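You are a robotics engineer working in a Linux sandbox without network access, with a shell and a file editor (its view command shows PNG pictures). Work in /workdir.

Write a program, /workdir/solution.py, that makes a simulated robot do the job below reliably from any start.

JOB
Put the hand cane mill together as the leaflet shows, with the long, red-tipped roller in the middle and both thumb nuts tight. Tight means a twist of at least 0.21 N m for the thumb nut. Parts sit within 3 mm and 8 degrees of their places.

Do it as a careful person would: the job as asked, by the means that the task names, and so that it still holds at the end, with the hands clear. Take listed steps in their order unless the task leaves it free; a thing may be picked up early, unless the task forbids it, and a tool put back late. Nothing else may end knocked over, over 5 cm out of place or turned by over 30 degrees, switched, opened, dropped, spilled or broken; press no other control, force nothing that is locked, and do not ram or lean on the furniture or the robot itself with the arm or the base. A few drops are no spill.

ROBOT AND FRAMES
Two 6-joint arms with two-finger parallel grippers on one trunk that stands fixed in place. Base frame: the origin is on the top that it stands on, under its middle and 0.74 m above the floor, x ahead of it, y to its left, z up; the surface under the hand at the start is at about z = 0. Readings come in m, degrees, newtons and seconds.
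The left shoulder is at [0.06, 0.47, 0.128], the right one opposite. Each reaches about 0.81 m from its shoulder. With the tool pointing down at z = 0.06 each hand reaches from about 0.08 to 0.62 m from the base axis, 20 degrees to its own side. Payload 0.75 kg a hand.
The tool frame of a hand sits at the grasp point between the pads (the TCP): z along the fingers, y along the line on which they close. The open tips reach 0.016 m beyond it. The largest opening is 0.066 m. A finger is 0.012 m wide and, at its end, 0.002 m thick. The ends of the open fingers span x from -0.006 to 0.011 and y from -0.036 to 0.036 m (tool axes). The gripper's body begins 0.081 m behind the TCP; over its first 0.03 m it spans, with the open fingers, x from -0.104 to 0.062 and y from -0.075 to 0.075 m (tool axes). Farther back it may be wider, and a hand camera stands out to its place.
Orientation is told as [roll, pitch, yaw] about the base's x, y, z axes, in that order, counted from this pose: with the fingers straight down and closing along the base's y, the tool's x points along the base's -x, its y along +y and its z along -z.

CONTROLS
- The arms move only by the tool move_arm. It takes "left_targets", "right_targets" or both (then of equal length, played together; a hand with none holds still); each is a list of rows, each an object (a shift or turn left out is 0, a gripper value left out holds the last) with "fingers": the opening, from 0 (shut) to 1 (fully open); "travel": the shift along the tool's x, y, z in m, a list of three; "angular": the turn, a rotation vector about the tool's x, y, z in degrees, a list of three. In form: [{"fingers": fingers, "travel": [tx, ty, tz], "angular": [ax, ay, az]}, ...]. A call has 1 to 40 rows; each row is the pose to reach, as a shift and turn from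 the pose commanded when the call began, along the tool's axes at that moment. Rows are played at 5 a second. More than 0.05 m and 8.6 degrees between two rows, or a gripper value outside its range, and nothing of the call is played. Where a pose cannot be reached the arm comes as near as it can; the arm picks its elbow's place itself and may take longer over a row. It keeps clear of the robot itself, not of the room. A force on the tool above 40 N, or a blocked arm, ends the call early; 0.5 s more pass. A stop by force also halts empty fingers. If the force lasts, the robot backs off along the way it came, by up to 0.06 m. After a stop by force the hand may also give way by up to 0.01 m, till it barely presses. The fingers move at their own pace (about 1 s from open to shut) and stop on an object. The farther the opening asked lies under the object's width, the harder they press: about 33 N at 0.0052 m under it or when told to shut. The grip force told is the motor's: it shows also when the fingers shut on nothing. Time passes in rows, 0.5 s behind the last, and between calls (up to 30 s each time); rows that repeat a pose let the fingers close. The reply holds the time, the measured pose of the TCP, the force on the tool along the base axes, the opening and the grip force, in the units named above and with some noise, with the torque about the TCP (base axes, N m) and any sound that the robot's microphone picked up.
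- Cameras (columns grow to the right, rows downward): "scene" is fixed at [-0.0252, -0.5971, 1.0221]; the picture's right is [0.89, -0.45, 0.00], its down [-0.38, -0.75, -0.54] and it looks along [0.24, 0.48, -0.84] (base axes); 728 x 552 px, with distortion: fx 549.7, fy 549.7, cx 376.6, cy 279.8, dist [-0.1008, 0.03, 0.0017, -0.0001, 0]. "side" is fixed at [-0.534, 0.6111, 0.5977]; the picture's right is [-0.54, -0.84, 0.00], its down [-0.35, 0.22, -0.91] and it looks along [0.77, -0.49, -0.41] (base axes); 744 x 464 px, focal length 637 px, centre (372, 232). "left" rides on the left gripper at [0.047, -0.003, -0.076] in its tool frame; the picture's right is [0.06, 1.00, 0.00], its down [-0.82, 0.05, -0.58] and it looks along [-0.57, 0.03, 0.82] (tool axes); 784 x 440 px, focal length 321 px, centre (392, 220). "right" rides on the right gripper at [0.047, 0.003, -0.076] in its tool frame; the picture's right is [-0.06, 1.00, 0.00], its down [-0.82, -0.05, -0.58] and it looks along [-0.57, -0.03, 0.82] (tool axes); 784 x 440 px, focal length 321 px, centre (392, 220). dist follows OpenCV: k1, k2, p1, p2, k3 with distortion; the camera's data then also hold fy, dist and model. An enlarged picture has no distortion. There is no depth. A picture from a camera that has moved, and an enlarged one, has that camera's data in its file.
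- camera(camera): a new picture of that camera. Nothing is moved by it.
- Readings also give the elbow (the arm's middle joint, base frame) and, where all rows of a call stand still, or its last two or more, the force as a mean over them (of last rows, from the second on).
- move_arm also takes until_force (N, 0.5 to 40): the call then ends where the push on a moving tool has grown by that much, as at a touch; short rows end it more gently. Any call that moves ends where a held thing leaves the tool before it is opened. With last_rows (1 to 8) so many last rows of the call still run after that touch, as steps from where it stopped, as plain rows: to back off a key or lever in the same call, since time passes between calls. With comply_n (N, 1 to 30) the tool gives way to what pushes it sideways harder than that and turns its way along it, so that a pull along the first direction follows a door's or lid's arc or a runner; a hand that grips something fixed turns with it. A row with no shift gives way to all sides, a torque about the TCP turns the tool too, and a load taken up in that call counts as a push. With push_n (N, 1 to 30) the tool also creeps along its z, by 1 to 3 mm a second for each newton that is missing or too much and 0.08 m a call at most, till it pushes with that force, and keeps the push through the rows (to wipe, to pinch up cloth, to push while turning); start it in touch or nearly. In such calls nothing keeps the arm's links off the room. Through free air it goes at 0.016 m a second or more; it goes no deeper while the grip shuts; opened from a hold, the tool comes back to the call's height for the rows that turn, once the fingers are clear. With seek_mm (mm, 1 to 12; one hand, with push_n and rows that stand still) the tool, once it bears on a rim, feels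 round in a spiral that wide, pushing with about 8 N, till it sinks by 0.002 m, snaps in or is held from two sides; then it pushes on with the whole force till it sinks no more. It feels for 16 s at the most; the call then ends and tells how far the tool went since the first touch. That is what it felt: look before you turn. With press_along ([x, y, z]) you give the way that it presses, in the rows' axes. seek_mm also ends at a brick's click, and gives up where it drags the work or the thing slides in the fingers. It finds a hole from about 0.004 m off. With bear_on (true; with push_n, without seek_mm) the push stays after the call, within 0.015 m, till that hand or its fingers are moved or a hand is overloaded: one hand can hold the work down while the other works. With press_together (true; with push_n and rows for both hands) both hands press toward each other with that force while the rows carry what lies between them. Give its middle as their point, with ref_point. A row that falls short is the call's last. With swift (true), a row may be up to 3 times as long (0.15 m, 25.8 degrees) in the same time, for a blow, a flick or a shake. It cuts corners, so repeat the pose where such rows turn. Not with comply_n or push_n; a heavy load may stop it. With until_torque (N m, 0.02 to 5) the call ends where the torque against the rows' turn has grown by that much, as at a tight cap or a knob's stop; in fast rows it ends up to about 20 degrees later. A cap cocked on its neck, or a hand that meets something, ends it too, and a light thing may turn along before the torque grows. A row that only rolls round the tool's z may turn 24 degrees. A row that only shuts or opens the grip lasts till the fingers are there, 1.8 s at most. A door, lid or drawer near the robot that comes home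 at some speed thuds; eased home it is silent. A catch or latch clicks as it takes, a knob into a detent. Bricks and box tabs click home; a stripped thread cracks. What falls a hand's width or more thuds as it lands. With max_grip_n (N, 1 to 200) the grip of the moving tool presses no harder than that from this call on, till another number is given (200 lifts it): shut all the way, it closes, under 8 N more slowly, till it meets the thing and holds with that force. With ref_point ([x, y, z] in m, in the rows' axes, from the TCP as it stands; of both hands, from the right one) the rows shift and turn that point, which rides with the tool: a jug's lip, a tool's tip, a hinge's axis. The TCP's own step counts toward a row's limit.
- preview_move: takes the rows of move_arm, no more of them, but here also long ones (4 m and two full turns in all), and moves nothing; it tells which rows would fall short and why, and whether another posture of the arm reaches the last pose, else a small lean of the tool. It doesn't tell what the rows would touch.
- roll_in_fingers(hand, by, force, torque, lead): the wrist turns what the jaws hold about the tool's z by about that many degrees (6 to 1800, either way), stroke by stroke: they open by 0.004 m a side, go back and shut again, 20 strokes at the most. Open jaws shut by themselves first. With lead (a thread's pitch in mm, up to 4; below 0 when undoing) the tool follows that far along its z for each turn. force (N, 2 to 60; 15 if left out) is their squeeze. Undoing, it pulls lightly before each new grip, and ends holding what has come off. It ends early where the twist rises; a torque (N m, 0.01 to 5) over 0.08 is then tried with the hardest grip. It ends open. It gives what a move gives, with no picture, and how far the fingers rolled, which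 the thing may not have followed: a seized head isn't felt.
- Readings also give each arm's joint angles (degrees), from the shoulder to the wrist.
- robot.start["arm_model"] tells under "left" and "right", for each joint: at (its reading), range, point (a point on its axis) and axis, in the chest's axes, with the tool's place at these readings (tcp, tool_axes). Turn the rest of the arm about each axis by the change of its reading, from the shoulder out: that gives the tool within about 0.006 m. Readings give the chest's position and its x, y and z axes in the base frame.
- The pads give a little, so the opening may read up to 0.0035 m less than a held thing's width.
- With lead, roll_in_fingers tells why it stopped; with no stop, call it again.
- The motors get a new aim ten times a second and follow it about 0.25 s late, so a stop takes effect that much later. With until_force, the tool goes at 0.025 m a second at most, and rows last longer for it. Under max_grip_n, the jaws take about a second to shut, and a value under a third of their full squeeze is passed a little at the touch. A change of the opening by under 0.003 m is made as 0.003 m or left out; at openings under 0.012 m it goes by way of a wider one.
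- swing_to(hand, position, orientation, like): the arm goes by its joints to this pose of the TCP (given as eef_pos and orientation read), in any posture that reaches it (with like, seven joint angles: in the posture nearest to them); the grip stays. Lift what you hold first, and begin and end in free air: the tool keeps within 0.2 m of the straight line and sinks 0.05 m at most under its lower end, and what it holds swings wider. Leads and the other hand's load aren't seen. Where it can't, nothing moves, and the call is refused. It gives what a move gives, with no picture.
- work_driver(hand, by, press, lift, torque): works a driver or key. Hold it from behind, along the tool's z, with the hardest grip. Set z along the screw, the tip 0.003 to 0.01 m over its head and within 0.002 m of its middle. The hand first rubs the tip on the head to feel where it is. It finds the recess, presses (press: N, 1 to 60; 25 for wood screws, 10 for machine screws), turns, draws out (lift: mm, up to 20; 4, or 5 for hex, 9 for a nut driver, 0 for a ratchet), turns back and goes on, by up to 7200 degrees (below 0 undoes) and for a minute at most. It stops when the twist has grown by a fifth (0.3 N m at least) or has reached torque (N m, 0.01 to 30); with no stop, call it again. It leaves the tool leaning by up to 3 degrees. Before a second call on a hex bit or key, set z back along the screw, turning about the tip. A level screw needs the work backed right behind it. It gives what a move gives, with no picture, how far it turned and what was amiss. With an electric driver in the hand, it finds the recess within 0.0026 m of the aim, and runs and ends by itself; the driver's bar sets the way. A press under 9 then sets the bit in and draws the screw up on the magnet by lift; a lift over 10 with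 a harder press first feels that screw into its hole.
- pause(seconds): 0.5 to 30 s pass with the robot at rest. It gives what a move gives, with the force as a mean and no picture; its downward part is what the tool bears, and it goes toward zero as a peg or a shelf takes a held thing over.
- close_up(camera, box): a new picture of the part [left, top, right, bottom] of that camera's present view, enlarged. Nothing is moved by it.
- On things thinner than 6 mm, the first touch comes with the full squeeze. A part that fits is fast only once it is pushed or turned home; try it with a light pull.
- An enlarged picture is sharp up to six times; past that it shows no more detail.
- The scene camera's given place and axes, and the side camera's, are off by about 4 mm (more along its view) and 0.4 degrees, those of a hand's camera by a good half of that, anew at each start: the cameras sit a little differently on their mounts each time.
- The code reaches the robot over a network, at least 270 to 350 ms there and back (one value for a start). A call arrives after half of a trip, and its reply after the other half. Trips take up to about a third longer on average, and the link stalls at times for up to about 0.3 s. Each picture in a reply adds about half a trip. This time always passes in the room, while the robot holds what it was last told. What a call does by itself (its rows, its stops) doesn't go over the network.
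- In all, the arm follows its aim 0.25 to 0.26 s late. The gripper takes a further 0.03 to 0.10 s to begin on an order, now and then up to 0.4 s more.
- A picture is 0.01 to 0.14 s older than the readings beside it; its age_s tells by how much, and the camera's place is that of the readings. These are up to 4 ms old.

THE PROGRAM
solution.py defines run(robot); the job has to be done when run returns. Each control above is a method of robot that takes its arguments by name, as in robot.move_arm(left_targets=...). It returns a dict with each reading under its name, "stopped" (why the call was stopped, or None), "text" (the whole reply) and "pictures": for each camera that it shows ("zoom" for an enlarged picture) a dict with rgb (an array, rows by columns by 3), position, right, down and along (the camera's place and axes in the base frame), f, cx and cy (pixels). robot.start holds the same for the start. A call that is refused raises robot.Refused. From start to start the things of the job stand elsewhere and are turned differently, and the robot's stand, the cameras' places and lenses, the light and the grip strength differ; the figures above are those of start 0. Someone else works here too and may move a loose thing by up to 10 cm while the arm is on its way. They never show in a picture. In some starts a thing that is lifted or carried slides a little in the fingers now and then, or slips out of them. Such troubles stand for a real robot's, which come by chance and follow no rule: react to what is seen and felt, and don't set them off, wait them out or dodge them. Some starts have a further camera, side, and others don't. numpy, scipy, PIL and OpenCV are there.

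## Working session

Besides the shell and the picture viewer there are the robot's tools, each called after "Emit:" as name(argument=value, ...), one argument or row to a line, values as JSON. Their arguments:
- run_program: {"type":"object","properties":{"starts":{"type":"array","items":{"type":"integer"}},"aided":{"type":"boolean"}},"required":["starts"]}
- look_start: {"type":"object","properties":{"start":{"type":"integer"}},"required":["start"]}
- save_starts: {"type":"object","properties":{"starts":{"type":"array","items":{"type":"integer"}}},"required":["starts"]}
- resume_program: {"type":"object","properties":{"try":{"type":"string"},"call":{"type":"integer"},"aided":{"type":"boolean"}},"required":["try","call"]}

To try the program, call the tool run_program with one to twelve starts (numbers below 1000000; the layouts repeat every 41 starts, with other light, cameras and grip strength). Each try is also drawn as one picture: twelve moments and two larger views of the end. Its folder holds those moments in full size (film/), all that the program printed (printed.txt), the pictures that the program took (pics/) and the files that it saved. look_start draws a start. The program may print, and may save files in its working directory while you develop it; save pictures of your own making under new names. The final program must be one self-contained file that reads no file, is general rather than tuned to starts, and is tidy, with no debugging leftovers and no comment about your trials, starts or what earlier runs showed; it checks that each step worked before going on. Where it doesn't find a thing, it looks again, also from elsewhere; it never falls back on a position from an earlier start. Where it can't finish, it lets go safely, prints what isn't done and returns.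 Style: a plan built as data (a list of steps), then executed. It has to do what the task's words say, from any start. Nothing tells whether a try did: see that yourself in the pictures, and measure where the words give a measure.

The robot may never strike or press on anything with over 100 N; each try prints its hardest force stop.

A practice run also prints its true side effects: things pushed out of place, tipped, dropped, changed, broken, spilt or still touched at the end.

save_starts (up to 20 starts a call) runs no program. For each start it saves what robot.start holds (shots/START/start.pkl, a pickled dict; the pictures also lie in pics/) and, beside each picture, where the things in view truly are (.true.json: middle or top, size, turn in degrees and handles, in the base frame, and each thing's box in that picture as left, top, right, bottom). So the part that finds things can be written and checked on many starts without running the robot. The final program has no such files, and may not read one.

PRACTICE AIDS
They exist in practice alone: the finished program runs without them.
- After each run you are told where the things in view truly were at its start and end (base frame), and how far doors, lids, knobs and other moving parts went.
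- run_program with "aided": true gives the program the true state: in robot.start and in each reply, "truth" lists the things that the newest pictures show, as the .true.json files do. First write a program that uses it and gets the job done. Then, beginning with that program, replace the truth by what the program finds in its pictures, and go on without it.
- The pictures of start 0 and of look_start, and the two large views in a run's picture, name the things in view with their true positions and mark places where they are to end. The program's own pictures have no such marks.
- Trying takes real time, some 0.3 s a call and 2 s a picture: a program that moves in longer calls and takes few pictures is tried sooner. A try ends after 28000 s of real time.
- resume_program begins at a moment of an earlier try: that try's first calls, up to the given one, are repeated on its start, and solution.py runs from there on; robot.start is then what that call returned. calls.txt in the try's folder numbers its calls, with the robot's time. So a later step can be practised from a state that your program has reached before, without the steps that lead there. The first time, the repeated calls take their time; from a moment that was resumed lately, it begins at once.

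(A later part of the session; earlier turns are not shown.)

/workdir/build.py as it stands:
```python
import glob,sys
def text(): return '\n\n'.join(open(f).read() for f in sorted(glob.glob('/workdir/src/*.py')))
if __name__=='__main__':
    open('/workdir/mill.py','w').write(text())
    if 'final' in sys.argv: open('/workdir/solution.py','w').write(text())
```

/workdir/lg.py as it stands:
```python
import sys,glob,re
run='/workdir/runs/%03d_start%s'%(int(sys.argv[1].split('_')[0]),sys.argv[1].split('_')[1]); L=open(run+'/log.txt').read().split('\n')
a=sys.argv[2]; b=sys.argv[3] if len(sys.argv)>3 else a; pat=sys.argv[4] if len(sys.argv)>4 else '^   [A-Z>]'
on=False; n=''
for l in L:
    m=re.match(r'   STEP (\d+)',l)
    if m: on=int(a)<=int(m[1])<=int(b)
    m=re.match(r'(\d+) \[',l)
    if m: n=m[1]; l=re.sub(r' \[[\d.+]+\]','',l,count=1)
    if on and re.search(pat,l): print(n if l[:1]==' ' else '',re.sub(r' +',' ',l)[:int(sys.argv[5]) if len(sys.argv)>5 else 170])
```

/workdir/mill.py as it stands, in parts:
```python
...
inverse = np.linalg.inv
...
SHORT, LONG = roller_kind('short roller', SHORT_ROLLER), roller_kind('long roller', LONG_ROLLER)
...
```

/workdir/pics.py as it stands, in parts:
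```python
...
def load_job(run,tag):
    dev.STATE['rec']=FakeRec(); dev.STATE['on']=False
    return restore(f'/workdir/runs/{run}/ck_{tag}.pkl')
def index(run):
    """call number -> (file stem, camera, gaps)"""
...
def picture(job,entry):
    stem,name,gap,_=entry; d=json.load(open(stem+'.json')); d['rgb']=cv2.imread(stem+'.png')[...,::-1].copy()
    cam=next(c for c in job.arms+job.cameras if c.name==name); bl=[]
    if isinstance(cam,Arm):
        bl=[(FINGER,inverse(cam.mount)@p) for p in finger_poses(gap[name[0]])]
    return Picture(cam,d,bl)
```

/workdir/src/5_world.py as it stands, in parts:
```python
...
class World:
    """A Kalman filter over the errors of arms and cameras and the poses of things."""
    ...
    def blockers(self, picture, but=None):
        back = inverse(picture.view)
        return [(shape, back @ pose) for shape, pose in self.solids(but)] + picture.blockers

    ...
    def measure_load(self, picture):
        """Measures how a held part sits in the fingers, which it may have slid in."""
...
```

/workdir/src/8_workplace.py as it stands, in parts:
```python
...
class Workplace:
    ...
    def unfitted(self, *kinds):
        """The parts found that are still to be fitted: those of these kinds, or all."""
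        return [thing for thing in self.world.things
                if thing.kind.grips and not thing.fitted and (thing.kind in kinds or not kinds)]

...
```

```bash
cd /workdir && python3 build.py && cat > t_sw2.py <<'EOF'
from pics import *
run='044_start22'; job=load_job(run,2); ix=index(run); arm=job.arms[1]
start=np.array([[-0.48,0.81,-0.35,32.93],[0.86,0.51,0,0.19],[0.18,-0.3,-0.94,101.88],[0,0,0,1]]); u,_,v=np.linalg.svd(start[:3,:3]); start[:3,:3]=u@v
part=job.unfitted(LONG)[0]; part.in_hand=start; part.clarity=0; arm.load=part
m.World.learn=lambda *a:None
for call in (148,150,153,155,157,165,172,180,188,196,203,209,217,224):
    p=picture(job,ix[call]); p.blockers.append((LONG.shape,inverse(arm.mount)@part.in_hand)); t=time.time()
    ok=job.world.measure_load(p); ih=part.in_hand
    print(call,ok,round(np.degrees(np.arctan2(ih[0,2],-ih[2,2]))-np.degrees(np.arctan2(start[0,2],-start[2,2])),1),(ih[:3,3]-start[:3,3]).round(1),round(part.clarity,2),round(time.time()-t,1))
EOF
python3 t_sw2.py; (python3 dry.py $(seq 0 14) > tmp/dryA.txt 2>&1 &  python3 dry.py $(seq 15 29) > tmp/dryB.txt 2>&1; wait); cat tmp/dryA.txt tmp/dryB.txt | cut -c1-200
```

```text
148 True -0.1 [-0.3 -0.  -1.1] 0.55 0.1
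150 True 0.0 [-0.  0.  0.] 0.58 0.1
153 True -13.5 [23.  -0.1 -8.9] 0.58 0.5
155 True -13.8 [23.2 -0.1 -9. ] 0.58 0.1
157 True -13.8 [23.5  0.1 -9.1] 0.58 0.1
165 True -17.6 [ 28.6   0.2 -13.3] 0.58 0.4
172 True -17.9 [ 28.9   0.3 -13.6] 0.58 0.1
180 True -18.8 [ 30.2  -0.3 -14.7] 0.58 0.5
188 True -19.4 [ 31.   -0.2 -15.4] 0.58 0.1
196 True -21.4 [ 33.5   0.6 -17.6] 0.58 0.4
203 True -23.5 [ 36.1   0.3 -20.1] 0.58 0.4
209 True -26.4 [ 39.6   0.3 -23.6] 0.6 0.4
217 True -30.6 [ 44.5   0.2 -29.3] 0.6 0.4
224 True -30.3 [ 44.2   0.3 -28.9] 0.6 0.1
0 (300, -50) 16 *bushl7 r0 l7 l7>r7 l7 l7>r7 r0 r7>l0 r14 l0>r7 l7 l7>r0 r7 r7 r14 r0 t 1477 calls 478 cpu 20
1 (300, -50) 16 *later7 l14 l7 l51>r7 l7 l0>r0 r0 r0>l7 r0 r7 l7 l0>r7 r7 r7 r14 r0 t 1386 calls 460 cpu 20
2 (300, 150) 16 l45 l0 l0 l0 l7 l0 l0 r29 l0 l0 l90>l45 l0 r0>l7 l21 r0>l7 t 1230 calls 419 cpu 19
3 (300, -50) 16 l14 l7 l0>r7 l7 l0>r7 r7 r21 r0 r14 l7 r21 r7 r14 r14 r0 t 1228 calls 408 cpu 12
4 (300, -150) 16 l7>r7 l7>r7 l29>r7 r14 l7>r0 r0 r0 r37 r7 l0>r0 l0>r0 r0 r0 r0 r0 t 1440 calls 474 cpu 19
5 (300, 50) 16 l0 l0 l7 l0 l7>r7 r7>r21 r7>l7 r21 l0 l0 l7 r0>l7 r7>l7 l21 r21 t 1438 calls 464 cpu 23
6 (300, 0) 16 l39 l7 l51>r7 l0 l0>r7 r14 l0 r0 l14 l14 l135>l45 r14 r7>l7 r0 r7 t 1440 calls 455 cpu 21
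7 (300, 50) 16 l75>l45 l0 l7 l0 l0>r7 l14 r7>l0 r0 l0 l0 l14 l14 r7>l7 r14 r14 t 1388 calls 449 cpu 17
8 (300, -50) 16 l14 l7 l0>r0 l7 l0>r7 r0 r0>l0 r7 l0>r0 l14 r21 r7 r7 r14 r0 t 1369 calls 444 cpu 15
9 (300, 150) 16 l0 l45>l0 l75>l45>l0 l0 l7 l0 l14 r7>l0 l0 l0 l14 l7 r0>l7 r7>l7 r0>l7 t 1448 calls 486 cpu 27
10 (300, -150) 16 l0>r7 l0>r7 l21>r7 l7>r7 r21 r0 r0 r0 r0 l14>r0 l14>r0 r0 r0 r14 r0 t 1433 calls 474 cpu 18
11 (300, 50) 16 l0 l0 l7 l0 l0>r7 l14 r0>l0 r0 l0 l0 l7 l14 r7>l7 r14 r21 t 1308 calls 428 cpu 17
12 (250, 0) 16 l7 l0 l14 l0 l7>r7 r7 r7>l7 r29 l7 l0 l14 r7 r14 r29 r7 t 1183 calls 396 cpu 14
13 (200, -50) 16 *gearr21 l21 l14 l45>r7 l0 l7>r0 r0 l7 r0 l0>r0 l7 l14>r0 r0 r7 r0 r29>r0 t 1391 calls 470 cpu 25
14 (300, 50) 16 l0 l0 l7 l0 l7>r7 l21 l7 r0 l7 l0 l7 r7>l7 r7>l7 r21 r14 t 1357 calls 433 cpu 22
15 (300, 0) 16 l45 l0 l21 l0 l7>r0 r14 r0>l0 r7 l14 l0 l7>r7 r14 r0>l0 r7 r0 t 1409 calls 449 cpu 21
16 (200, -150) 16 *gearr37>*gearr14 r7 l0>r7 l0>r7 r7 r21 r0 r0 r0 l0>r0 l0>r0 l0>r0 r0 r0 r0 r0 t 1489 calls 495 cpu 21
17 (300, -50) 16 l14 l7 l7>r7 l7 l0>r0 r7 r0>l0 r7 r7 l7 l0>r7 r7 r7 l7>r7 r0 t 1388 calls 459 cpu 14
18 (300, -150) 16 l0>r7 l0>r7 l45>r7 l7>r7 r21 r0 r0 r0 l0>r0 l0>r0 r21 r0 r0 r7 r0 t 1429 calls 479 cpu 18
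19 (300, -50) 16 l14 l7 l0>r7 l7 l7>r0 r0 r0>l0 r0 r7 l7 l0>r7 r7 r7 r7 r0 t 1367 calls 446 cpu 17
20 (250, -50) 16 l14 l7 l21 l0 l7>r7 r0 r14 r0 l7>r7 l7 l21>r0 r0 r7 r21 r0 t 1272 calls 416 cpu 14
21 (300, -150) 17 r51>r0 l0>r7 l21>r0 r21 l14>r0 r0 r14 r14 r7 r7 l0>r0 r0 r0 r0 r0 t 1351 calls 455 cpu 17
22 (250, -100) 16 r21 l14 l14>r14 l7 l7>r7 r0 r7 r0 r14 l14 l37 r0 r0 r7 r0 t 1281 calls 411 cpu 13
23 (300, -50) 16 l21 l7 l0>r0 l7 l0>r0 r7 l7 r7 l0>r7 r14 l21>r7 r7 r7 r0 r0 t 1337 calls 441 cpu 14
24 (300, 50) 16 l0 l0 l45>l7 l0 l0>r7 r21 l14 r29 l0 l0 l7 l7 r7>l7 r7 r21 t 1280 calls 420 cpu 21
25 (300, -150) 16 r45 l0>r7 l7>r7 r21 l7>r7 r0 r0 r0 l0>r0 l7>r0 r21 r0 r0 r0 r7 t 1381 calls 462 cpu 17
26 (250, 0) 16 * nutr51 l7 l0 l45>r0 l0 l14>r0 r7 l0 r7 l7 l14 l14 r7 r14 r21 r0 t 1341 calls 428 cpu 16
27 (300, 50) 16 l0 l0 l7 l0 l7>r7 l29 r0>l7 r21 l0 l0 l7 r0>l7 r7>l7 r21 r21 t 1423 calls 453 cpu 21
28 (300, 0) 16 l7 l0 l21 l0 l0>r7 l14 r7>l0 r0 l14 l0 l0>r7 r14 r7>l7 r0 r7 t 1375 calls 445 cpu 14
29 (300, 0) 16 l7 l0 l21 l0 l0>r7 r14 r0>l7 r21 l14 l0 l0>r7 r14 r7>l7 r21 r7 t 1372 calls 444 cpu 16
```

```bash
cd /workdir && cp wrapper.py solution.py && cat solution.py
```

```text
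import sys; sys.path.insert(0,'/workdir')
import dev
def run(robot): dev.main(robot)
```

Emit:
run_program(
  starts=[27,28,29,41,42,46,48,50,56,62],
)

```text
start 27: the program ran to its end; ended at 2268 s after 825 calls; force stops 0; side effects: none; picture: runs/045_start27/film.png
truly, at the start (base frame, m): bronze bush middle [0.307, 0.287, 0.009], turned 103.0 degrees; short roller middle [0.221, 0.242, 0.064], turned 115.0 degrees; gear middle [0.271, -0.251, 0.011], turned 103.0 degrees; bronze bush middle [0.337, 0.235, 0.009], turned -107.0 degrees; long roller middle [0.126, 0.287, 0.075], turned -146.0 degrees; gear middle [0.104, -0.03, 0.011], turned -159.0 degrees; bronze bush middle [0.576, 0.373, 0.009], turned 77.0 degrees; short roller middle [0.605, 0.452, 0.064], turned 53.0 degrees; gear middle [0.159, -0.357, 0.011], turned -167.0 degrees; spacer tube middle [0.416, 0.289, 0.062], turned -88.0 degrees; spacer tube middle [0.418, 0.239, 0.062], turned -88.0 degrees; bridge plate middle [0.483, 0.001, 0.006], turned -87.0 degrees; crank middle [0.501, -0.244, 0.037], turned -130.0 degrees; thumb nut middle [0.08, -0.158, 0.009], turned -118.0 degrees; thumb nut middle [0.363, -0.399, 0.009], turned 60.0 degrees; draining block middle [0.413, 0.379, 0.02], turned -88.0 degrees
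truly, at the end (base frame, m): bronze bush middle [0.3, 0.05, 0.118], turned 85.0 degrees; short roller middle [0.3, 0.1, 0.084], turned 105.0 degrees; gear middle [0.3, 0.05, 0.138], turned -143.0 degrees; bronze bush middle [0.3, 0.1, 0.118], turned -95.0 degrees; long roller middle [0.3, 0.05, 0.095], turned -150.0 degrees; gear middle [0.3, 0.001, 0.138], turned 88.0 degrees; bronze bush middle [0.3, 0.001, 0.118], turned 105.0 degrees; short roller middle [0.3, 0.001, 0.084], turned -32.0 degrees; gear middle [0.3, 0.1, 0.138], turned 165.0 degrees; spacer tube middle [0.301, 0.155, 0.07], turned -129.0 degrees; spacer tube middle [0.301, -0.055, 0.07], turned 162.0 degrees; bridge plate middle [0.301, 0.051, 0.115], turned -90.0 degrees; crank middle [0.3, -0.003, 0.184], turned -90.0 degrees; thumb nut middle [0.3, -0.055, 0.13], turned 116.0 degrees; thumb nut middle [0.3, 0.155, 0.13], turned 164.0 degrees; draining block middle [0.413, 0.379, 0.02], turned -88.0 degrees
DONE
825 calls cpu 154 MB 338

start 28: the program ran to its end; ended at 2231 s after 795 calls; force stops 0; side effects: none; picture: runs/045_start28/film.png
truly, at the start (base frame, m): bronze bush middle [0.529, 0.305, 0.009], turned 172.0 degrees; short roller middle [0.229, 0.352, 0.064], turned -68.0 degrees; gear middle [0.139, -0.231, 0.011], turned 178.0 degrees; bronze bush middle [0.301, 0.227, 0.009], turned -10.0 degrees; long roller middle [0.157, 0.089, 0.075], turned 10.0 degrees; gear middle [0.299, -0.478, 0.011], turned 116.0 degrees; bronze bush middle [0.232, 0.45, 0.009], turned 157.0 degrees; short roller middle [0.378, 0.546, 0.064], turned 168.0 degrees; gear middle [0.222, -0.157, 0.011], turned -162.0 degrees; spacer tube middle [0.425, 0.225,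 0.062], turned -90.0 degrees; spacer tube middle [0.425, 0.175, 0.062], turned -90.0 degrees; bridge plate middle [0.425, 0.003, 0.006], turned -68.0 degrees; crank middle [0.348, -0.312, 0.037], turned -170.0 degrees; thumb nut middle [0.38, -0.219, 0.009], turned -140.0 degrees; thumb nut middle [0.231, -0.295, 0.009], turned -48.0 degrees; draining block middle [0.425, 0.315, 0.02], turned -90.0 degrees
truly, at the end (base frame, m): bronze bush middle [0.301, 0.0, 0.118], turned 136.0 degrees; short roller middle [0.3, 0.05, 0.084], turned -91.0 degrees; gear middle [0.3, -0.049, 0.138], turned 118.0 degrees; bronze bush middle [0.3, 0.049, 0.118], turned -26.0 degrees; long roller middle [0.3, 0.0, 0.095], turned 90.0 degrees; gear middle [0.301, 0.049, 0.138], turned 28.0 degrees; bronze bush middle [0.3, -0.05, 0.118], turned -47.0 degrees; short roller middle [0.3, -0.049, 0.084], turned 59.0 degrees; gear middle [0.301, -0.001, 0.138], turned -150.0 degrees; spacer tube middle [0.3, 0.106, 0.07], turned -127.0 degrees; spacer tube middle [0.3, -0.104, 0.07], turned 128.0 degrees; bridge plate middle [0.301, -0.001, 0.115], turned -90.0 degrees; crank middle [0.301, -0.054, 0.183], turned -90.0 degrees; thumb nut middle [0.3, 0.105, 0.13], turned -51.0 degrees; thumb nut middle [0.3, -0.105, 0.13], turned -110.0 degrees; draining block middle [0.425, 0.315, 0.02], turned -90.0 degrees
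DONE
795 calls cpu 142 MB 337

start 29: the program ran to its end; ended at 2194 s after 785 calls; force stops 0; side effects: none; picture: runs/045_start29/film.png
truly, at the start (base frame, m): bronze bush middle [0.13, 0.232, 0.009], turned -14.0 degrees; short roller middle [0.213, 0.183, 0.064], turned -139.0 degrees; gear middle [0.521, -0.34, 0.011], turned 87.0 degrees; bronze bush middle [0.257, 0.439, 0.009], turned -142.0 degrees; long roller middle [0.163, 0.005, 0.075], turned 12.0 degrees; gear middle [0.335, -0.381, 0.011], turned 30.0 degrees; bronze bush middle [0.185, 0.286, 0.009], turned -88.0 degrees; short roller middle [0.61, 0.369, 0.064], turned 19.0 degrees; gear middle [0.035, -0.296, 0.011], turned -106.0 degrees; spacer tube middle [0.379, 0.231, 0.062], turned -90.0 degrees; spacer tube middle [0.379, 0.181, 0.062], turned -90.0 degrees; bridge plate middle [0.433, -0.062, 0.006], turned -82.0 degrees; crank middle [0.2, -0.258, 0.037], turned 45.0 degrees; thumb nut middle [0.087, -0.066, 0.009], turned -105.0 degrees; thumb nut middle [0.397, -0.25, 0.009], turned -29.0 degrees; draining block middle [0.379, 0.321, 0.02], turned -90.0 degrees
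truly, at the end (base frame, m): bronze bush middle [0.3, 0.0, 0.118], turned 13.0 degrees; short roller middle [0.3, 0.049, 0.084], turned -136.0 degrees; gear middle [0.3, 0.0, 0.138], turned 97.0 degrees; bronze bush middle [0.3, -0.049, 0.118], turned -11.0 degrees; long roller middle [0.3, 0.0, 0.095], turned 90.0 degrees; gear middle [0.301, 0.049, 0.138], turned -77.0 degrees; bronze bush middle [0.3, 0.049, 0.118], turned -96.0 degrees; short roller middle [0.3, -0.049, 0.084], turned -46.0 degrees; gear middle [0.3, -0.049, 0.138], turned -166.0 degrees; spacer tube middle [0.3, -0.105, 0.07], turned 157.0 degrees; spacer tube middle [0.3, 0.105, 0.07], turned -112.0 degrees; bridge plate middle [0.3, 0.0, 0.115], turned -90.0 degrees; crank middle [0.3, -0.052, 0.184], turned -90.0 degrees; thumb nut middle [0.3, -0.105, 0.13], turned -155.0 degrees; thumb nut middle [0.3, 0.105, 0.13], turned 116.0 degrees; draining block middle [0.379, 0.32, 0.02], turned -90.0 degrees
DONE
785 calls cpu 143 MB 340

start 41: the program ran to its end; ended at 2417 s after 874 calls; force stops 0; side effects: none; picture: runs/045_start41/film.png
truly, at the start (base frame, m): bronze bush middle [0.373, 0.018, 0.009], turned 149.0 degrees; short roller middle [0.332, 0.163, 0.064], turned 153.0 degrees; gear middle [0.127, -0.335, 0.011], turned -112.0 degrees; bronze bush middle [0.534, 0.148, 0.009], turned -43.0 degrees; long roller middle [0.217, 0.014, 0.075], turned 69.0 degrees; gear middle [0.533, -0.42, 0.011], turned -72.0 degrees; bronze bush middle [0.148, 0.285, 0.009], turned -95.0 degrees; short roller middle [0.313, 0.47, 0.064], turned 42.0 degrees; gear middle [0.128, -0.056, 0.011], turned -36.0 degrees; spacer tube middle [0.425, 0.175, 0.062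], turned -90.0 degrees; spacer tube middle [0.425, 0.125, 0.062], turned -90.0 degrees; bridge plate middle [0.444, -0.167, 0.006], turned 91.0 degrees; crank middle [0.321, -0.42, 0.037], turned -91.0 degrees; thumb nut middle [0.122, -0.195, 0.009], turned 17.0 degrees; thumb nut middle [0.215, -0.457, 0.009], turned 165.0 degrees; draining block middle [0.425, 0.265, 0.02], turned -90.0 degrees
truly, at the end (base frame, m): short roller middle [0.3, -0.001, 0.084], turned 151.0 degrees; gear middle [0.3, -0.001, 0.138], turned 91.0 degrees; bronze bush middle [0.3, -0.1, 0.118], turned 159.0 degrees; long roller middle [0.3, -0.05, 0.095], turned 89.0 degrees; gear middle [0.3, -0.05, 0.138], turned 21.0 degrees; bronze bush middle [0.3, -0.001, 0.118], turned -59.0 degrees; short roller middle [0.3, -0.1, 0.084], turned -151.0 degrees; gear middle [0.3, -0.099, 0.138], turned -151.0 degrees; spacer tube middle [0.3, -0.155, 0.07], turned -158.0 degrees; spacer tube middle [0.299, 0.055, 0.07], turned -111.0 degrees; bridge plate middle [0.299, -0.05, 0.115], turned 90.0 degrees; crank middle [0.3, -0.103, 0.183], turned -91.0 degrees; thumb nut middle [0.3, 0.055, 0.13], turned -19.0 degrees; thumb nut middle [0.3, -0.155, 0.13], turned -151.0 degrees
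DONE
874 calls cpu 152 MB 337

start 42: the program ran to its end; ended at 1384 s after 512 calls; force stops 9, the hardest at 41 N; side effects: none; picture: runs/045_start42/film.png
truly, at the start (base frame, m): bronze bush middle [0.18, 0.163, 0.009], turned 107.0 degrees; short roller middle [0.537, 0.328, 0.024], turned -96.0 degrees; gear middle [0.43, -0.239, 0.011], turned 128.0 degrees; bronze bush middle [0.302, 0.335, 0.009], turned 151.0 degrees; long roller middle [0.217, 0.093, 0.075], turned -71.0 degrees; gear middle [0.096, -0.22, 0.011], turned -125.0 degrees; bronze bush middle [0.169, 0.006, 0.009], turned -147.0 degrees; short roller middle [0.558, 0.375, 0.064], turned 158.0 degrees; gear middle [0.348, -0.359, 0.011], turned -169.0 degrees; spacer tube middle [0.407, 0.188, 0.062], turned -92.0 degrees; spacer tube middle [0.405, 0.138, 0.062], turned -92.0 degrees; bridge plate middle [0.399, -0.041, 0.006], turned -89.0 degrees; crank middle [0.479, -0.386, 0.037], turned 172.0 degrees; thumb nut middle [0.347, -0.24, 0.009], turned 79.0 degrees; thumb nut middle [0.226, -0.261, 0.009], turned 158.0 degrees; draining block middle [0.411, 0.278, 0.02], turned -92.0 degrees
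truly, at the end (base frame, m): bronze bush middle [0.18, 0.163, 0.009], turned 107.0 degrees; short roller middle [0.292, 0.21, 0.024], turned -90.0 degrees; gear middle [0.43, -0.239, 0.011], turned 128.0 degrees; bronze bush middle [0.302, 0.335, 0.009], turned 151.0 degrees; long roller middle [0.3, -0.05, 0.095], turned -59.0 degrees; gear middle [0.096, -0.22, 0.011], turned -125.0 degrees; bronze bush middle [0.169, 0.006, 0.009], turned -147.0 degrees; short roller middle [0.3, -0.001, 0.084], turned 105.0 degrees; gear middle [0.348, -0.359, 0.011], turned -169.0 degrees; spacer tube middle [0.393, 0.187, 0.062], turned -82.0 degrees; spacer tube middle [0.388, 0.136, 0.062], turned -90.0 degrees; bridge plate middle [0.462, -0.073, 0.006], turned -96.0 degrees; crank middle [0.479, -0.386, 0.037], turned 172.0 degrees; thumb nut middle [0.347, -0.24, 0.009], turned 79.0 degrees; thumb nut middle [0.226, -0.261, 0.009], turned 158.0 degrees; draining block middle [0.401, 0.276, 0.02], turned -95.0 degrees
Trying to make room round the mill: missed the bridge plate
Trying to fit the right roller: left arm stopped: stopped in row 6 (left hand): the force on the tool passed its limit at 41 N (the readings are from after the stop); the commanded pose is now the measured one
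Trying to fit the right roller: left arm stopped: stopped in row 5 (left hand): the force on the tool passed its limit at 40 N (the readings are from after the stop); the commanded pose is now the measured one
Trying to fit the right roller: left arm stopped: stopped in row 4 (left hand): the force on the tool passed its limit at 40 N (the readings are from after the stop); the commanded pose is now the measured one
Trying to fit the right roller: left arm stopped: stopped in row 5 (left hand): the force on the tool passed its limit at 40 N (the readings are from after the stop); the commanded pose is now the measured one
Trying to fit the right roller: left arm stopped: stopped in row 8 (left hand): the force on the tool passed its limit at 40 N (the readings are from after the stop); the commanded pose is now the measured one
Trying to fit the right roller: left arm stopped: stopped in row 5 (left hand): the force on the tool passed its limit at 40 N (the readings are from after the stop); the commanded pose is now the measured one
Trying to fit the right roller: left arm stopped: stopped in row 7 (left hand): the force on the tool passed its limit at 40 N (the readings are from after the stop); the commanded pose is now the measured one
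Trying to fit the right roller: left arm stopped: stopped in row 6 (left hand): the force on the tool passed its limit at 40 N (the readings are from after the stop); the commanded pose is now the measured one
Trying to fit the right roller: left arm stopped: stopped in row 3 (left hand): the force on the tool passed its limit at 40 N (the readings are from after the stop); the commanded pose is now the measured one
NOT DONE fit the right roller
512 calls cpu 211 MB 376

start 46: the program ran to its end; ended at 2235 s after 815 calls; force stops 0; side effects: none; picture: runs/045_start46/film.png
truly, at the start (base frame, m): bronze bush middle [0.3, 0.272, 0.009], turned 48.0 degrees; short roller middle [0.257, 0.37, 0.064], turned -166.0 degrees; gear middle [0.135, -0.149, 0.011], turned 68.0 degrees; bronze bush middle [0.232, 0.447, 0.009], turned 50.0 degrees; long roller middle [0.44, 0.144, 0.075], turned 63.0 degrees; gear middle [0.112, 0.037, 0.011], turned 61.0 degrees; bronze bush middle [0.18, 0.23, 0.009], turned 42.0 degrees; short roller middle [0.349, 0.392, 0.064], turned -142.0 degrees; gear middle [0.304, -0.381, 0.011], turned -99.0 degrees; spacer tube middle [0.455, 0.279, 0.062], turned -90.0 degrees; spacer tube middle [0.455, 0.229, 0.062], turned -90.0 degrees; bridge plate middle [0.4, -0.08, 0.006], turned 70.0 degrees; crank middle [0.267, -0.251, 0.037], turned 3.0 degrees; thumb nut middle [0.535, -0.177, 0.009], turned 122.0 degrees; thumb nut middle [0.047, -0.279, 0.009], turned 150.0 degrees; draining block middle [0.455, 0.369, 0.02], turned -90.0 degrees
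truly, at the end (base frame, m): bronze bush middle [0.3, 0.099, 0.118], turned 1.0 degrees; short roller middle [0.3, 0.099, 0.084], turned 165.0 degrees; gear middle [0.301, 0.099, 0.138], turned 165.0 degrees; bronze bush middle [0.301, 0.0, 0.118], turned -149.0 degrees; long roller middle [0.3, 0.05, 0.095], turned 30.0 degrees; gear middle [0.301, 0.0, 0.138], turned 164.0 degrees; bronze bush middle [0.3, 0.05, 0.118], turned 65.0 degrees; short roller middle [0.3, 0.0, 0.084], turned 164.0 degrees; gear middle [0.3, 0.05, 0.138], turned 30.0 degrees; spacer tube middle [0.3, -0.055, 0.07], turned -128.0 degrees; spacer tube middle [0.3, 0.155, 0.07], turned -128.0 degrees; bridge plate middle [0.301, 0.049, 0.115], turned 90.0 degrees; crank middle [0.3, -0.003, 0.183], turned -90.0 degrees; thumb nut middle [0.3, 0.155, 0.13], turned -60.0 degrees; thumb nut middle [0.3, -0.055, 0.13], turned 12.0 degrees; draining block middle [0.455, 0.369, 0.02], turned -90.0 degrees
DONE
815 calls cpu 146 MB 335

start 48: the program ran to its end; ended at 2343 s after 834 calls; force stops 0; side effects: none; picture: runs/045_start48/film.png
truly, at the start (base frame, m): bronze bush middle [0.165, 0.291, 0.009], turned -110.0 degrees; short roller middle [0.304, 0.456, 0.064], turned -1.0 degrees; gear middle [0.195, -0.132, 0.011], turned 129.0 degrees; bronze bush middle [0.23, 0.232, 0.009], turned 91.0 degrees; long roller middle [0.286, 0.236, 0.024], turned -103.0 degrees; gear middle [0.156, -0.007, 0.011], turned -36.0 degrees; bronze bush middle [0.651, 0.418, 0.009], turned 164.0 degrees; short roller middle [0.238, 0.587, 0.064], turned 94.0 degrees; gear middle [0.107, -0.191, 0.011], turned 128.0 degrees; spacer tube middle [0.432, 0.289, 0.062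], turned -92.0 degrees; spacer tube middle [0.43, 0.239, 0.062], turned -92.0 degrees; bridge plate middle [0.48, 0.059, 0.006], turned -84.0 degrees; crank middle [0.475, -0.324, 0.037], turned 9.0 degrees; thumb nut middle [0.39, -0.124, 0.009], turned -36.0 degrees; thumb nut middle [0.458, -0.208, 0.009], turned 44.0 degrees; draining block middle [0.436, 0.379, 0.02], turned -92.0 degrees
truly, at the end (base frame, m): bronze bush middle [0.301, 0.048, 0.118], turned -108.0 degrees; short roller middle [0.3, 0.0, 0.084], turned -75.0 degrees; gear middle [0.3, 0.099, 0.138], turned -180.0 degrees; bronze bush middle [0.3, 0.099, 0.118], turned 97.0 degrees; long roller middle [0.3, 0.049, 0.095], turned -30.0 degrees; gear middle [0.3, 0.048, 0.138], turned 36.0 degrees; bronze bush middle [0.3, 0.0, 0.118], turned 100.0 degrees; short roller middle [0.3, 0.099, 0.084], turned 0.0 degrees; gear middle [0.3, 0.0, 0.138], turned 104.0 degrees; spacer tube middle [0.3, 0.154, 0.07], turned -128.0 degrees; spacer tube middle [0.3, -0.055, 0.07], turned -152.0 degrees; bridge plate middle [0.301, 0.049, 0.115], turned -90.0 degrees; crank middle [0.301, -0.006, 0.183], turned -90.0 degrees; thumb nut middle [0.3, -0.055, 0.13], turned -65.0 degrees; thumb nut middle [0.3, 0.155, 0.13], turned -65.0 degrees; draining block middle [0.436, 0.378, 0.02], turned -92.0 degrees
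Trying to fit the middle roller: the long roller is not where it was
DONE
834 calls cpu 156 MB 338

start 50: the program ran to its end; ended at 2367 s after 869 calls; force stops 0; side effects: none; picture: runs/045_start50/film.png
truly, at the start (base frame, m): bronze bush middle [0.061, 0.282, 0.009], turned -62.0 degrees; short roller middle [0.324, 0.57, 0.024], turned 78.0 degrees; gear middle [0.211, -0.051, 0.011], turned 165.0 degrees; bronze bush middle [0.244, 0.524, 0.009], turned 104.0 degrees; long roller middle [0.162, 0.156, 0.075], turned 22.0 degrees; gear middle [0.112, -0.268, 0.011], turned -61.0 degrees; bronze bush middle [0.228, 0.457, 0.009], turned -80.0 degrees; short roller middle [0.476, 0.759, 0.024], turned -13.0 degrees; gear middle [0.234, -0.273, 0.011], turned 94.0 degrees; spacer tube middle [0.416, 0.417, 0.062], turned -102.0 degrees; spacer tube middle [0.405, 0.368, 0.062], turned -102.0 degrees; bridge plate middle [0.445, 0.182, 0.006], turned -96.0 degrees; crank middle [0.422, -0.172, 0.037], turned -54.0 degrees; thumb nut middle [0.421, -0.014, 0.009], turned 46.0 degrees; thumb nut middle [0.307, -0.105, 0.009], turned 127.0 degrees; draining block middle [0.435, 0.505, 0.02], turned -102.0 degrees
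truly, at the end (base frame, m): bronze bush middle [0.3, 0.101, 0.118], turned 166.0 degrees; short roller middle [0.3, 0.2, 0.084], turned 44.0 degrees; gear middle [0.299, 0.15, 0.138], turned -145.0 degrees; long roller middle [0.299, 0.15, 0.095], turned 29.0 degrees; gear middle [0.3, 0.101, 0.138], turned -89.0 degrees; short roller middle [0.3, 0.101, 0.084], turned 31.0 degrees; gear middle [0.3, 0.199, 0.138], turned 164.0 degrees; spacer tube middle [0.3, 0.046, 0.07], turned -161.0 degrees; spacer tube middle [0.3, 0.255, 0.07], turned -148.0 degrees; bridge plate middle [0.299, 0.151, 0.115], turned -90.0 degrees; crank middle [0.298, 0.097, 0.184], turned -91.0 degrees; thumb nut middle [0.3, 0.255, 0.13], turned 24.0 degrees; thumb nut middle [0.3, 0.045, 0.13], turned -64.0 degrees; draining block middle [0.435, 0.505, 0.02], turned -102.0 degrees
Trying to fit the right gear: right arm stopped: stopped in row 5 (right hand): the held thing left the tool; the commanded pose is now the measured one
DONE
869 calls cpu 164 MB 329

start 56: the program ran to its end; ended at 2093 s after 796 calls; force stops 0; side effects: none; picture: runs/045_start56/film.png
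truly, at the start (base frame, m): bronze bush middle [0.22, 0.36, 0.009], turned -155.0 degrees; short roller middle [0.537, 0.289, 0.064], turned 84.0 degrees; gear middle [0.151, -0.089, 0.011], turned -102.0 degrees; bronze bush middle [0.399, 0.498, 0.009], turned 67.0 degrees; long roller middle [0.29, 0.338, 0.024], turned 89.0 degrees; gear middle [0.355, -0.41, 0.011], turned 170.0 degrees; bronze bush middle [0.135, 0.157, 0.009], turned -166.0 degrees; short roller middle [0.335, 0.569, 0.064], turned -92.0 degrees; gear middle [0.192, -0.174, 0.011], turned -68.0 degrees; spacer tube middle [0.427, 0.203, 0.062], turned -89.0 degrees; spacer tube middle [0.428, 0.153, 0.062], turned -89.0 degrees; bridge plate middle [0.447, -0.034, 0.006], turned -74.0 degrees; crank middle [0.207, -0.38, 0.037], turned 135.0 degrees; thumb nut middle [0.39, -0.195, 0.009], turned -174.0 degrees; thumb nut middle [0.108, -0.262, 0.009], turned -72.0 degrees; draining block middle [0.427, 0.293, 0.02], turned -89.0 degrees
truly, at the end (base frame, m): bronze bush middle [0.299, 0.049, 0.118], turned -178.0 degrees; short roller middle [0.3, -0.049, 0.084], turned 15.0 degrees; gear middle [0.3, -0.049, 0.138], turned 135.0 degrees; bronze bush middle [0.299, -0.001, 0.118], turned 9.0 degrees; long roller middle [0.299, -0.001, 0.095], turned 90.0 degrees; gear middle [0.299, -0.001, 0.138], turned -156.0 degrees; bronze bush middle [0.3, -0.05, 0.118], turned -133.0 degrees; short roller middle [0.3, 0.049, 0.084], turned -165.0 degrees; gear middle [0.3, 0.049, 0.138], turned 75.0 degrees; spacer tube middle [0.3, 0.105, 0.07], turned -114.0 degrees; spacer tube middle [0.3, -0.105, 0.07], turned 172.0 degrees; bridge plate middle [0.299, 0.0, 0.115], turned -90.0 degrees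; crank middle [0.299, -0.055, 0.183], turned -90.0 degrees; thumb nut middle [0.3, 0.105, 0.13], turned -65.0 degrees; thumb nut middle [0.3, -0.105, 0.13], turned -80.0 degrees; draining block middle [0.426, 0.293, 0.02], turned -89.0 degrees
Trying to fit the right bush: the bronze bush will not go home
DONE
796 calls cpu 147 MB 334

start 62: the program ran to its end; ended at 2219 s after 813 calls; force stops 0; side effects: none; picture: runs/045_start62/film.png
truly, at the start (base frame, m): bronze bush middle [0.186, 0.02, 0.009], turned 162.0 degrees; short roller middle [0.543, 0.119, 0.064], turned 13.0 degrees; gear middle [0.295, -0.459, 0.011], turned -119.0 degrees; bronze bush middle [0.205, 0.081, 0.009], turned 142.0 degrees; long roller middle [0.285, 0.089, 0.024], turned -86.0 degrees; gear middle [0.189, -0.618, 0.011], turned 0.0 degrees; bronze bush middle [0.191, 0.331, 0.009], turned -73.0 degrees; short roller middle [0.267, 0.232, 0.064], turned 149.0 degrees; gear middle [0.43, -0.411, 0.011], turned -15.0 degrees; spacer tube middle [0.432, 0.048, 0.062], turned -83.0 degrees; spacer tube middle [0.438, -0.002, 0.062], turned -83.0 degrees; bridge plate middle [0.433, -0.179, 0.006], turned -96.0 degrees; crank middle [0.402, -0.591, 0.037], turned 130.0 degrees; thumb nut middle [0.115, -0.242, 0.009], turned 78.0 degrees; thumb nut middle [0.135, -0.337, 0.009], turned -51.0 degrees; draining block middle [0.421, 0.137, 0.02], turned -83.0 degrees
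truly, at the end (base frame, m): bronze bush middle [0.3, -0.15, 0.118], turned 61.0 degrees; short roller middle [0.3, -0.2, 0.084], turned -75.0 degrees; gear middle [0.3, -0.15, 0.138], turned -81.0 degrees; bronze bush middle [0.3, -0.1, 0.118], turned 106.0 degrees; long roller middle [0.3, -0.15, 0.095], turned -89.0 degrees; gear middle [0.3, -0.2, 0.138], turned 105.0 degrees; bronze bush middle [0.3, -0.199, 0.118], turned -152.0 degrees; short roller middle [0.3, -0.101, 0.084], turned 150.0 degrees; gear middle [0.3, -0.1, 0.138], turned 30.0 degrees; spacer tube middle [0.3, -0.255, 0.07], turned -144.0 degrees; spacer tube middle [0.3, -0.045, 0.07], turned -143.0 degrees; bridge plate middle [0.3, -0.15, 0.115], turned -90.0 degrees; crank middle [0.301, -0.203, 0.184], turned -89.0 degrees; thumb nut middle [0.3, -0.045, 0.13], turned -63.0 degrees; thumb nut middle [0.3, -0.255, 0.13], turned -107.0 degrees
DONE
813 calls cpu 144 MB 335
```

```bash
cd /workdir && python3 lg.py 45_42 1 5 '^(   (CHOOSE|>|ADD|FORGET|SEATED|LOAD|STEP)|Trying)' 150 | head -90
```

```text
59  STEP 1 find the parts cpu 5
96  ADD leaflet [611. 4. 132.] 0/-95
96  ADD crank [ 482. -386. 36.] 0/173
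96  ADD bridge plate [402. -41. 6.] 0/-89
96  ADD bronze bush [171. 6. 9.] 0/-6
96  ADD bronze bush [305. 335. 9.] 0/6
96  ADD gear [ 433. -238. 11.] 0/8
96  ADD thumb nut [ 351. -240. 8.] 0/-12
96  ADD thumb nut [ 230. -260. 8.] 0/-22
107  ADD gear [ 351. -359. 11.] 0/11
118  ADD gear [ 99. -219. 11.] 0/-5
140  ADD bronze bush [183. 163. 9.] 0/-6
173  ADD short roller [560. 376. 63.] 0/-21
173  ADD short roller [539. 330. 24.] 90/84
185  ADD long roller [219. 93. 74.] 0/-11
272  ADD spacer tube [405. 187. 40.] 0/-0
306  STEP 2 make room round the mill cpu 157
306  FORGET spacer tube [405. 187. 0.]
317  ADD spacer tube [408. 183. 40.] 0/-0
317  CHOOSE bridge plate [402. -41. -0.] 0/-89 right angle 7 w 50 tilt 7
328  FORGET bridge plate [402. -41. -0.]
328  > Trying to make room round the mill: missed the bridge plate
344  ADD bridge plate [465. -72. 6.] 0/84
344  FORGET spacer tube [410. 182. 0.]
355  STEP 3 fit the middle roller cpu 175
355  CHOOSE long roller [219. 93. 0.] 0/-11 left angle 14 w 14 tilt 14
365  LOAD True [ 0.29 0.96 -1.33 -0.09 0.9 0.6 ] gap 13.4
367  LOAD True [ 0.29 0.91 -1.34 -0.04 0.93 0.73] gap 13.4
370  LOAD True [ 0.05 1.29 -1.16 0.22 0.24 0.7 ] gap 13.4
372  LOAD True [ 0.14 1.25 -1.26 0.28 0.25 0.78] gap 13.4
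380  LOAD True [ 0.02 1.44 -1.39 -1.33 -0.75 0.99] gap 13.4
383  SEATED [-0.1 0. 0.7] 0/-0
383  STEP 4 fit the left roller cpu 177
383  CHOOSE short roller [560. 376. 0.] 0/-21 left angle 7 w 14 tilt 7
393  LOAD True [-0.09 0.84 0.54 -0.49 -0.04 -0.2 ] gap 13.4
395  LOAD True [-0.07 0.84 0.57 -0.45 -0.17 -0.18] gap 13.4
400  LOAD True [ 0.09 0.84 0.37 -0.49 0.01 -0.14] gap 13.4
402  LOAD True [-0.4 0.65 1.09 -0.29 -0.66 -0.55] gap 13.4
410  LOAD True [-0.6 0.62 0.58 0.28 -2.27 -1.24] gap 13.4
413  SEATED [-0. 0.1 0.3] 0/-75
413  STEP 5 fit the right roller cpu 179
413  CHOOSE short roller [476. 336. 24.] 90/84 left angle 90 w 48 tilt 3
423  LOAD True [ 0.55 1. -1.86 -0.44 0.01 0.15] gap 46.8
425  LOAD True [ 0.52 1.05 -1.85 -0.5 -0.01 0.36] gap 46.8
429  LOAD True [ 0.47 1.15 -1.86 -0.42 -0.01 0.28] gap 46.8
436  CHOOSE short roller [237. 210. 24.] 90/90 left angle 39 w 48 tilt 51
443  > Trying to fit the right roller: left arm stopped: stopped in row 6 (left hand): the force on the tool passed its limit at 41 N (the readings are fr
444  CHOOSE short roller [238. 211. 24.] 90/90 left angle 45 w 48 tilt 45
450  > Trying to fit the right roller: left arm stopped: stopped in row 5 (left hand): the force on the tool passed its limit at 40 N (the readings are fr
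451  CHOOSE short roller [238. 210. 24.] 90/90 left angle 39 w 48 tilt 51
459  > Trying to fit the right roller: left arm stopped: stopped in row 4 (left hand): the force on the tool passed its limit at 40 N (the readings are fr
460  CHOOSE short roller [238. 211. 24.] 90/90 left angle 51 w 48 tilt 39
466  > Trying to fit the right roller: left arm stopped: stopped in row 5 (left hand): the force on the tool passed its limit at 40 N (the readings are fr
467  CHOOSE short roller [238. 210. 24.] 90/90 left angle 39 w 48 tilt 51
474  > Trying to fit the right roller: left arm stopped: stopped in row 8 (left hand): the force on the tool passed its limit at 40 N (the readings are fr
475  CHOOSE short roller [238. 210. 24.] 90/90 left angle 39 w 48 tilt 51
484  > Trying to fit the right roller: left arm stopped: stopped in row 5 (left hand): the force on the tool passed its limit at 40 N (the readings are fr
485  CHOOSE short roller [237. 211. 24.] 90/90 left angle 45 w 48 tilt 45
494  > Trying to fit the right roller: left arm stopped: stopped in row 7 (left hand): the force on the tool passed its limit at 40 N (the readings are fr
495  CHOOSE short roller [231. 211. 24.] 90/90 left angle 45 w 48 tilt 45
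501  > Trying to fit the right roller: left arm stopped: stopped in row 6 (left hand): the force on the tool passed its limit at 40 N (the readings are fr
502  CHOOSE short roller [230. 211. 24.] 90/90 left angle 39 w 48 tilt 51
508  > Trying to fit the right roller: left arm stopped: stopped in row 3 (left hand): the force on the tool passed its limit at 40 N (the readings are fr
```

View /workdir/runs/045_start42/film.png

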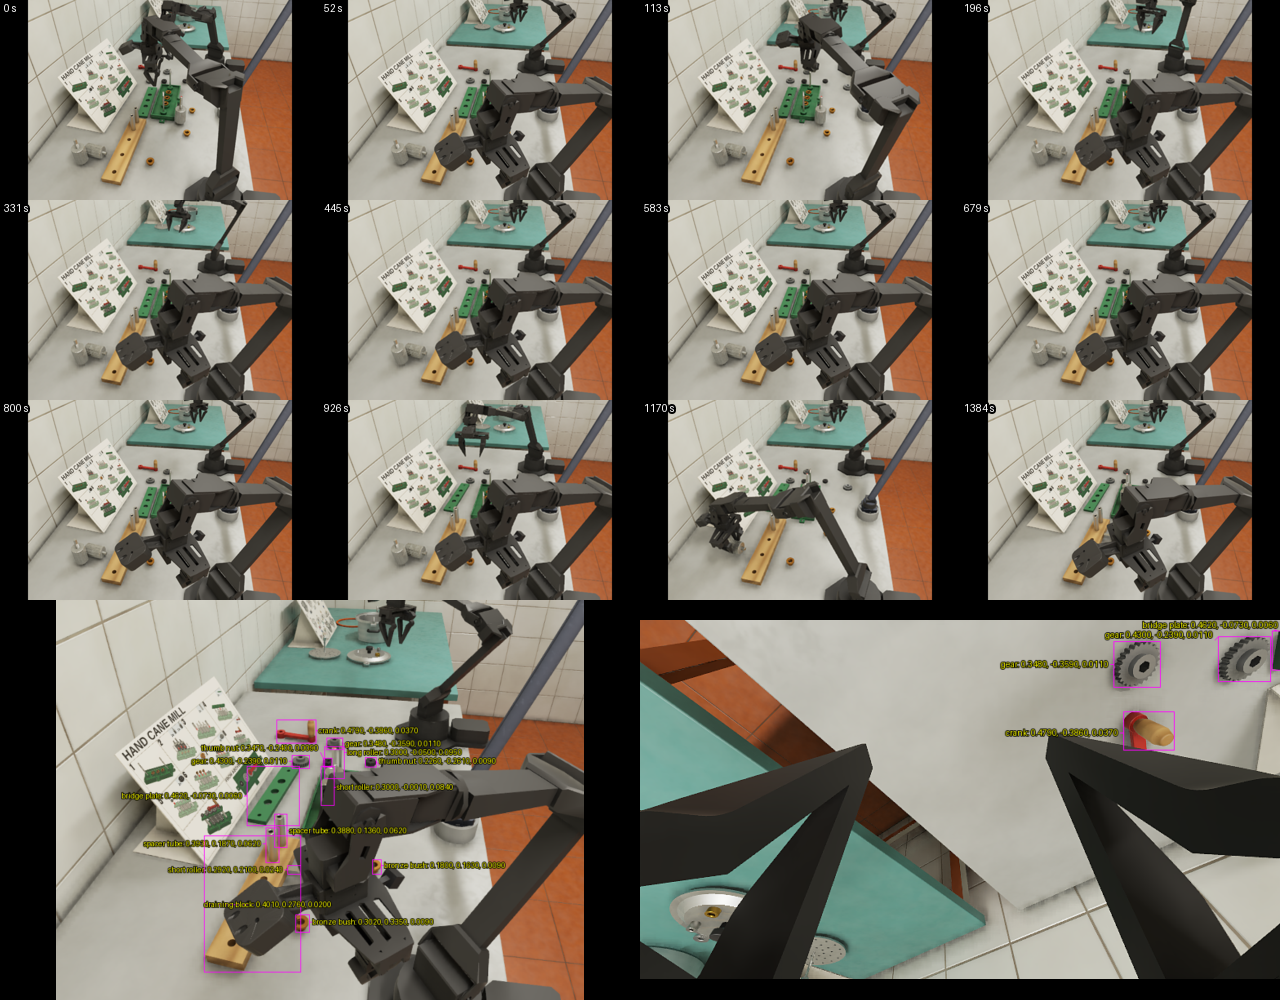

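```bash
cd /workdir && python3 lg.py 45_42 0 1 '^(   (CANDS|ADD))' 300 | head -24; sed -n '/^441 /,/^444 /p' runs/045_start42/log.txt | cut -c1-250 | head -20
```

```text
13  CANDS bba0(372,89)=0.12 bba0(380,83)=0.12 bba0(359,82)=0.09 bba0(380,33)=0.08 bba0(378,35)=0.07 cpu 1
13  ADD base [372. 89. 69.] 0/4
14  ADD base [380. 83. 69.] 0/-9
15  ADD base [359. 82. 69.] 0/19
16  ADD base [380. 33. 69.] 0/58
17  ADD base [378. 35. 69.] 0/69
18  CANDS bba0(298,-61)=0.48 bba0(294,-35)=0.48 bba0(291,-50)=0.48 bba0(294,-76)=0.47 bba0(291,-18)=0.45 cpu 2
18  ADD base [298. -61. 69.] 0/-0
96  CANDS lle0(611,4)=0.48 lle0(609,-13)=0.48 lle0(606,-6)=0.48 lle0(600,-6)=0.48 lle0(603,-18)=0.47 dbl0(408,641)=0.33 dbl0(581,-784)=0.31 dbl0(568,-744)=0.26 dbl0(576,-748)=0.25 cpu 16
96  ADD leaflet [611. 4. 132.] 0/-95
96  CANDS ccr0(482,-386)=0.70 bpl0(402,-41)=0.68 bbu0(171,6)=0.59 bbu0(305,335)=0.59 bbu0(304,333)=0.58 bbu0(306,333)=0.58 gge0(433,-238)=0.55 bpl0(401,8)=0.48 gge0(351,-359)=0.48 cpu 29
96  ADD crank [ 482. -386. 36.] 0/173
96  ADD bridge plate [402. -41. 6.] 0/-89
96  ADD bronze bush [171. 6. 9.] 0/-6
96  ADD bronze bush [305. 335. 9.] 0/6
96  ADD gear [ 433. -238. 11.] 0/8
96  CANDS tnu0(351,-240)=0.64 tnu0(230,-260)=0.62 sro0(558,375)=0.45 lro0(219,93)=0.42 sro0(220,93)=0.36 lro0(558,375)=0.34 sro90(538,327)=0.32 lro90(548,325)=0.30 sro90(513,331)=0.28 cpu 60
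96  ADD thumb nut [ 351. -240. 8.] 0/-12
96  ADD thumb nut [ 230. -260. 8.] 0/-22
107  CANDS gge0(351,-359)=0.71 gge0(353,-359)=0.71 gge0(352,-360)=0.71 gge180(351,-359)=0.29 gge90(339,-373)=0.17 gge90(337,-367)=0.14 gge90(381,-383)=0.11 gge180(372,-370)=0.05 gge180(357,-394)=0.04 cpu 64
107  ADD gear [ 351. -359. 11.] 0/11
118  CANDS gge0(99,-219)=0.70 gge0(100,-218)=0.70 gge0(100,-220)=0.52 gge90(119,-232)=0.12 gge90(126,-220)=0.12 gge90(119,-220)=0.10 gge180(90,-205)=0.08 gge180(116,-227)=0.06 gge180(126,-248)=0.03 cpu 70
118  ADD gear [ 99. -219. 11.] 0/-5
129  CANDS stu0(407,183)=0.35 stu90(417,268)=0.25 stu0(420,186)=0.21 stu0(388,241)=0.14 stu90(415,206)=0.14 stu90(417,250)=0.11 cpu 72
441 [0.0+0.8] camera t=None left  
   base: sup 0.61 sur 0.8 len 378 d [ 0.09 -0.24  0.05  0.06 -0.05 -0.01]
   bronze bush: sup 0.67 sur 1.3 len 276 d [ 0.14 -0.34 -0.16  0.03 -0.02  0.  ]
   short roller: sup 0.45 sur 1.5 len 1150 d [ 0.24  0.31  0.05  0.24 -0.02  0.08]
   short roller: sup 0.37 sur 1.8 len 1132 d [-0.    0.29  0.14  0.31 -0.08 -0.28]
   short roller: sup 0.38 sur 1.4 len 1134 d [0.37 0.33 0.04 0.23 0.08 0.24]
   short roller: sup 0.41 sur 1.5 len 1145 d [0.24 0.31 0.04 0.25 0.04 0.1 ]
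   short roller: sup 0.42 sur 1.4 len 1149 d [0.27 0.31 0.05 0.24 0.04 0.13]
442 [0.3+1.7] move_arm t=1216.2 l [319.4 209.9  63.3] [-5.5 47.9 -7.7] gap 65.6 grip 0.1 F [4.1, 3.3, 27.6]  
443 [0.0+1.1] move_arm t=1218.1 l [315.5 208.6  64.2] [-7.1 47.8 -8.6] gap 65.6 grip 0.1 F [-5.2, 2.9, 0.0] stopped in row 6 (left hand): the force on the tool passed its limit at 41 N (the readings are from after the stop); the commanded pose is now
   > Trying to fit the right roller: left arm stopped: stopped in row 6 (left hand): the force on the tool passed its limit at 41 N (the readings are from after the stop); the commanded pose is now the measured one
444 [0.0+0.8] pause t=1219.9   ['stops so far: 1, the hardest at 41 N']
```

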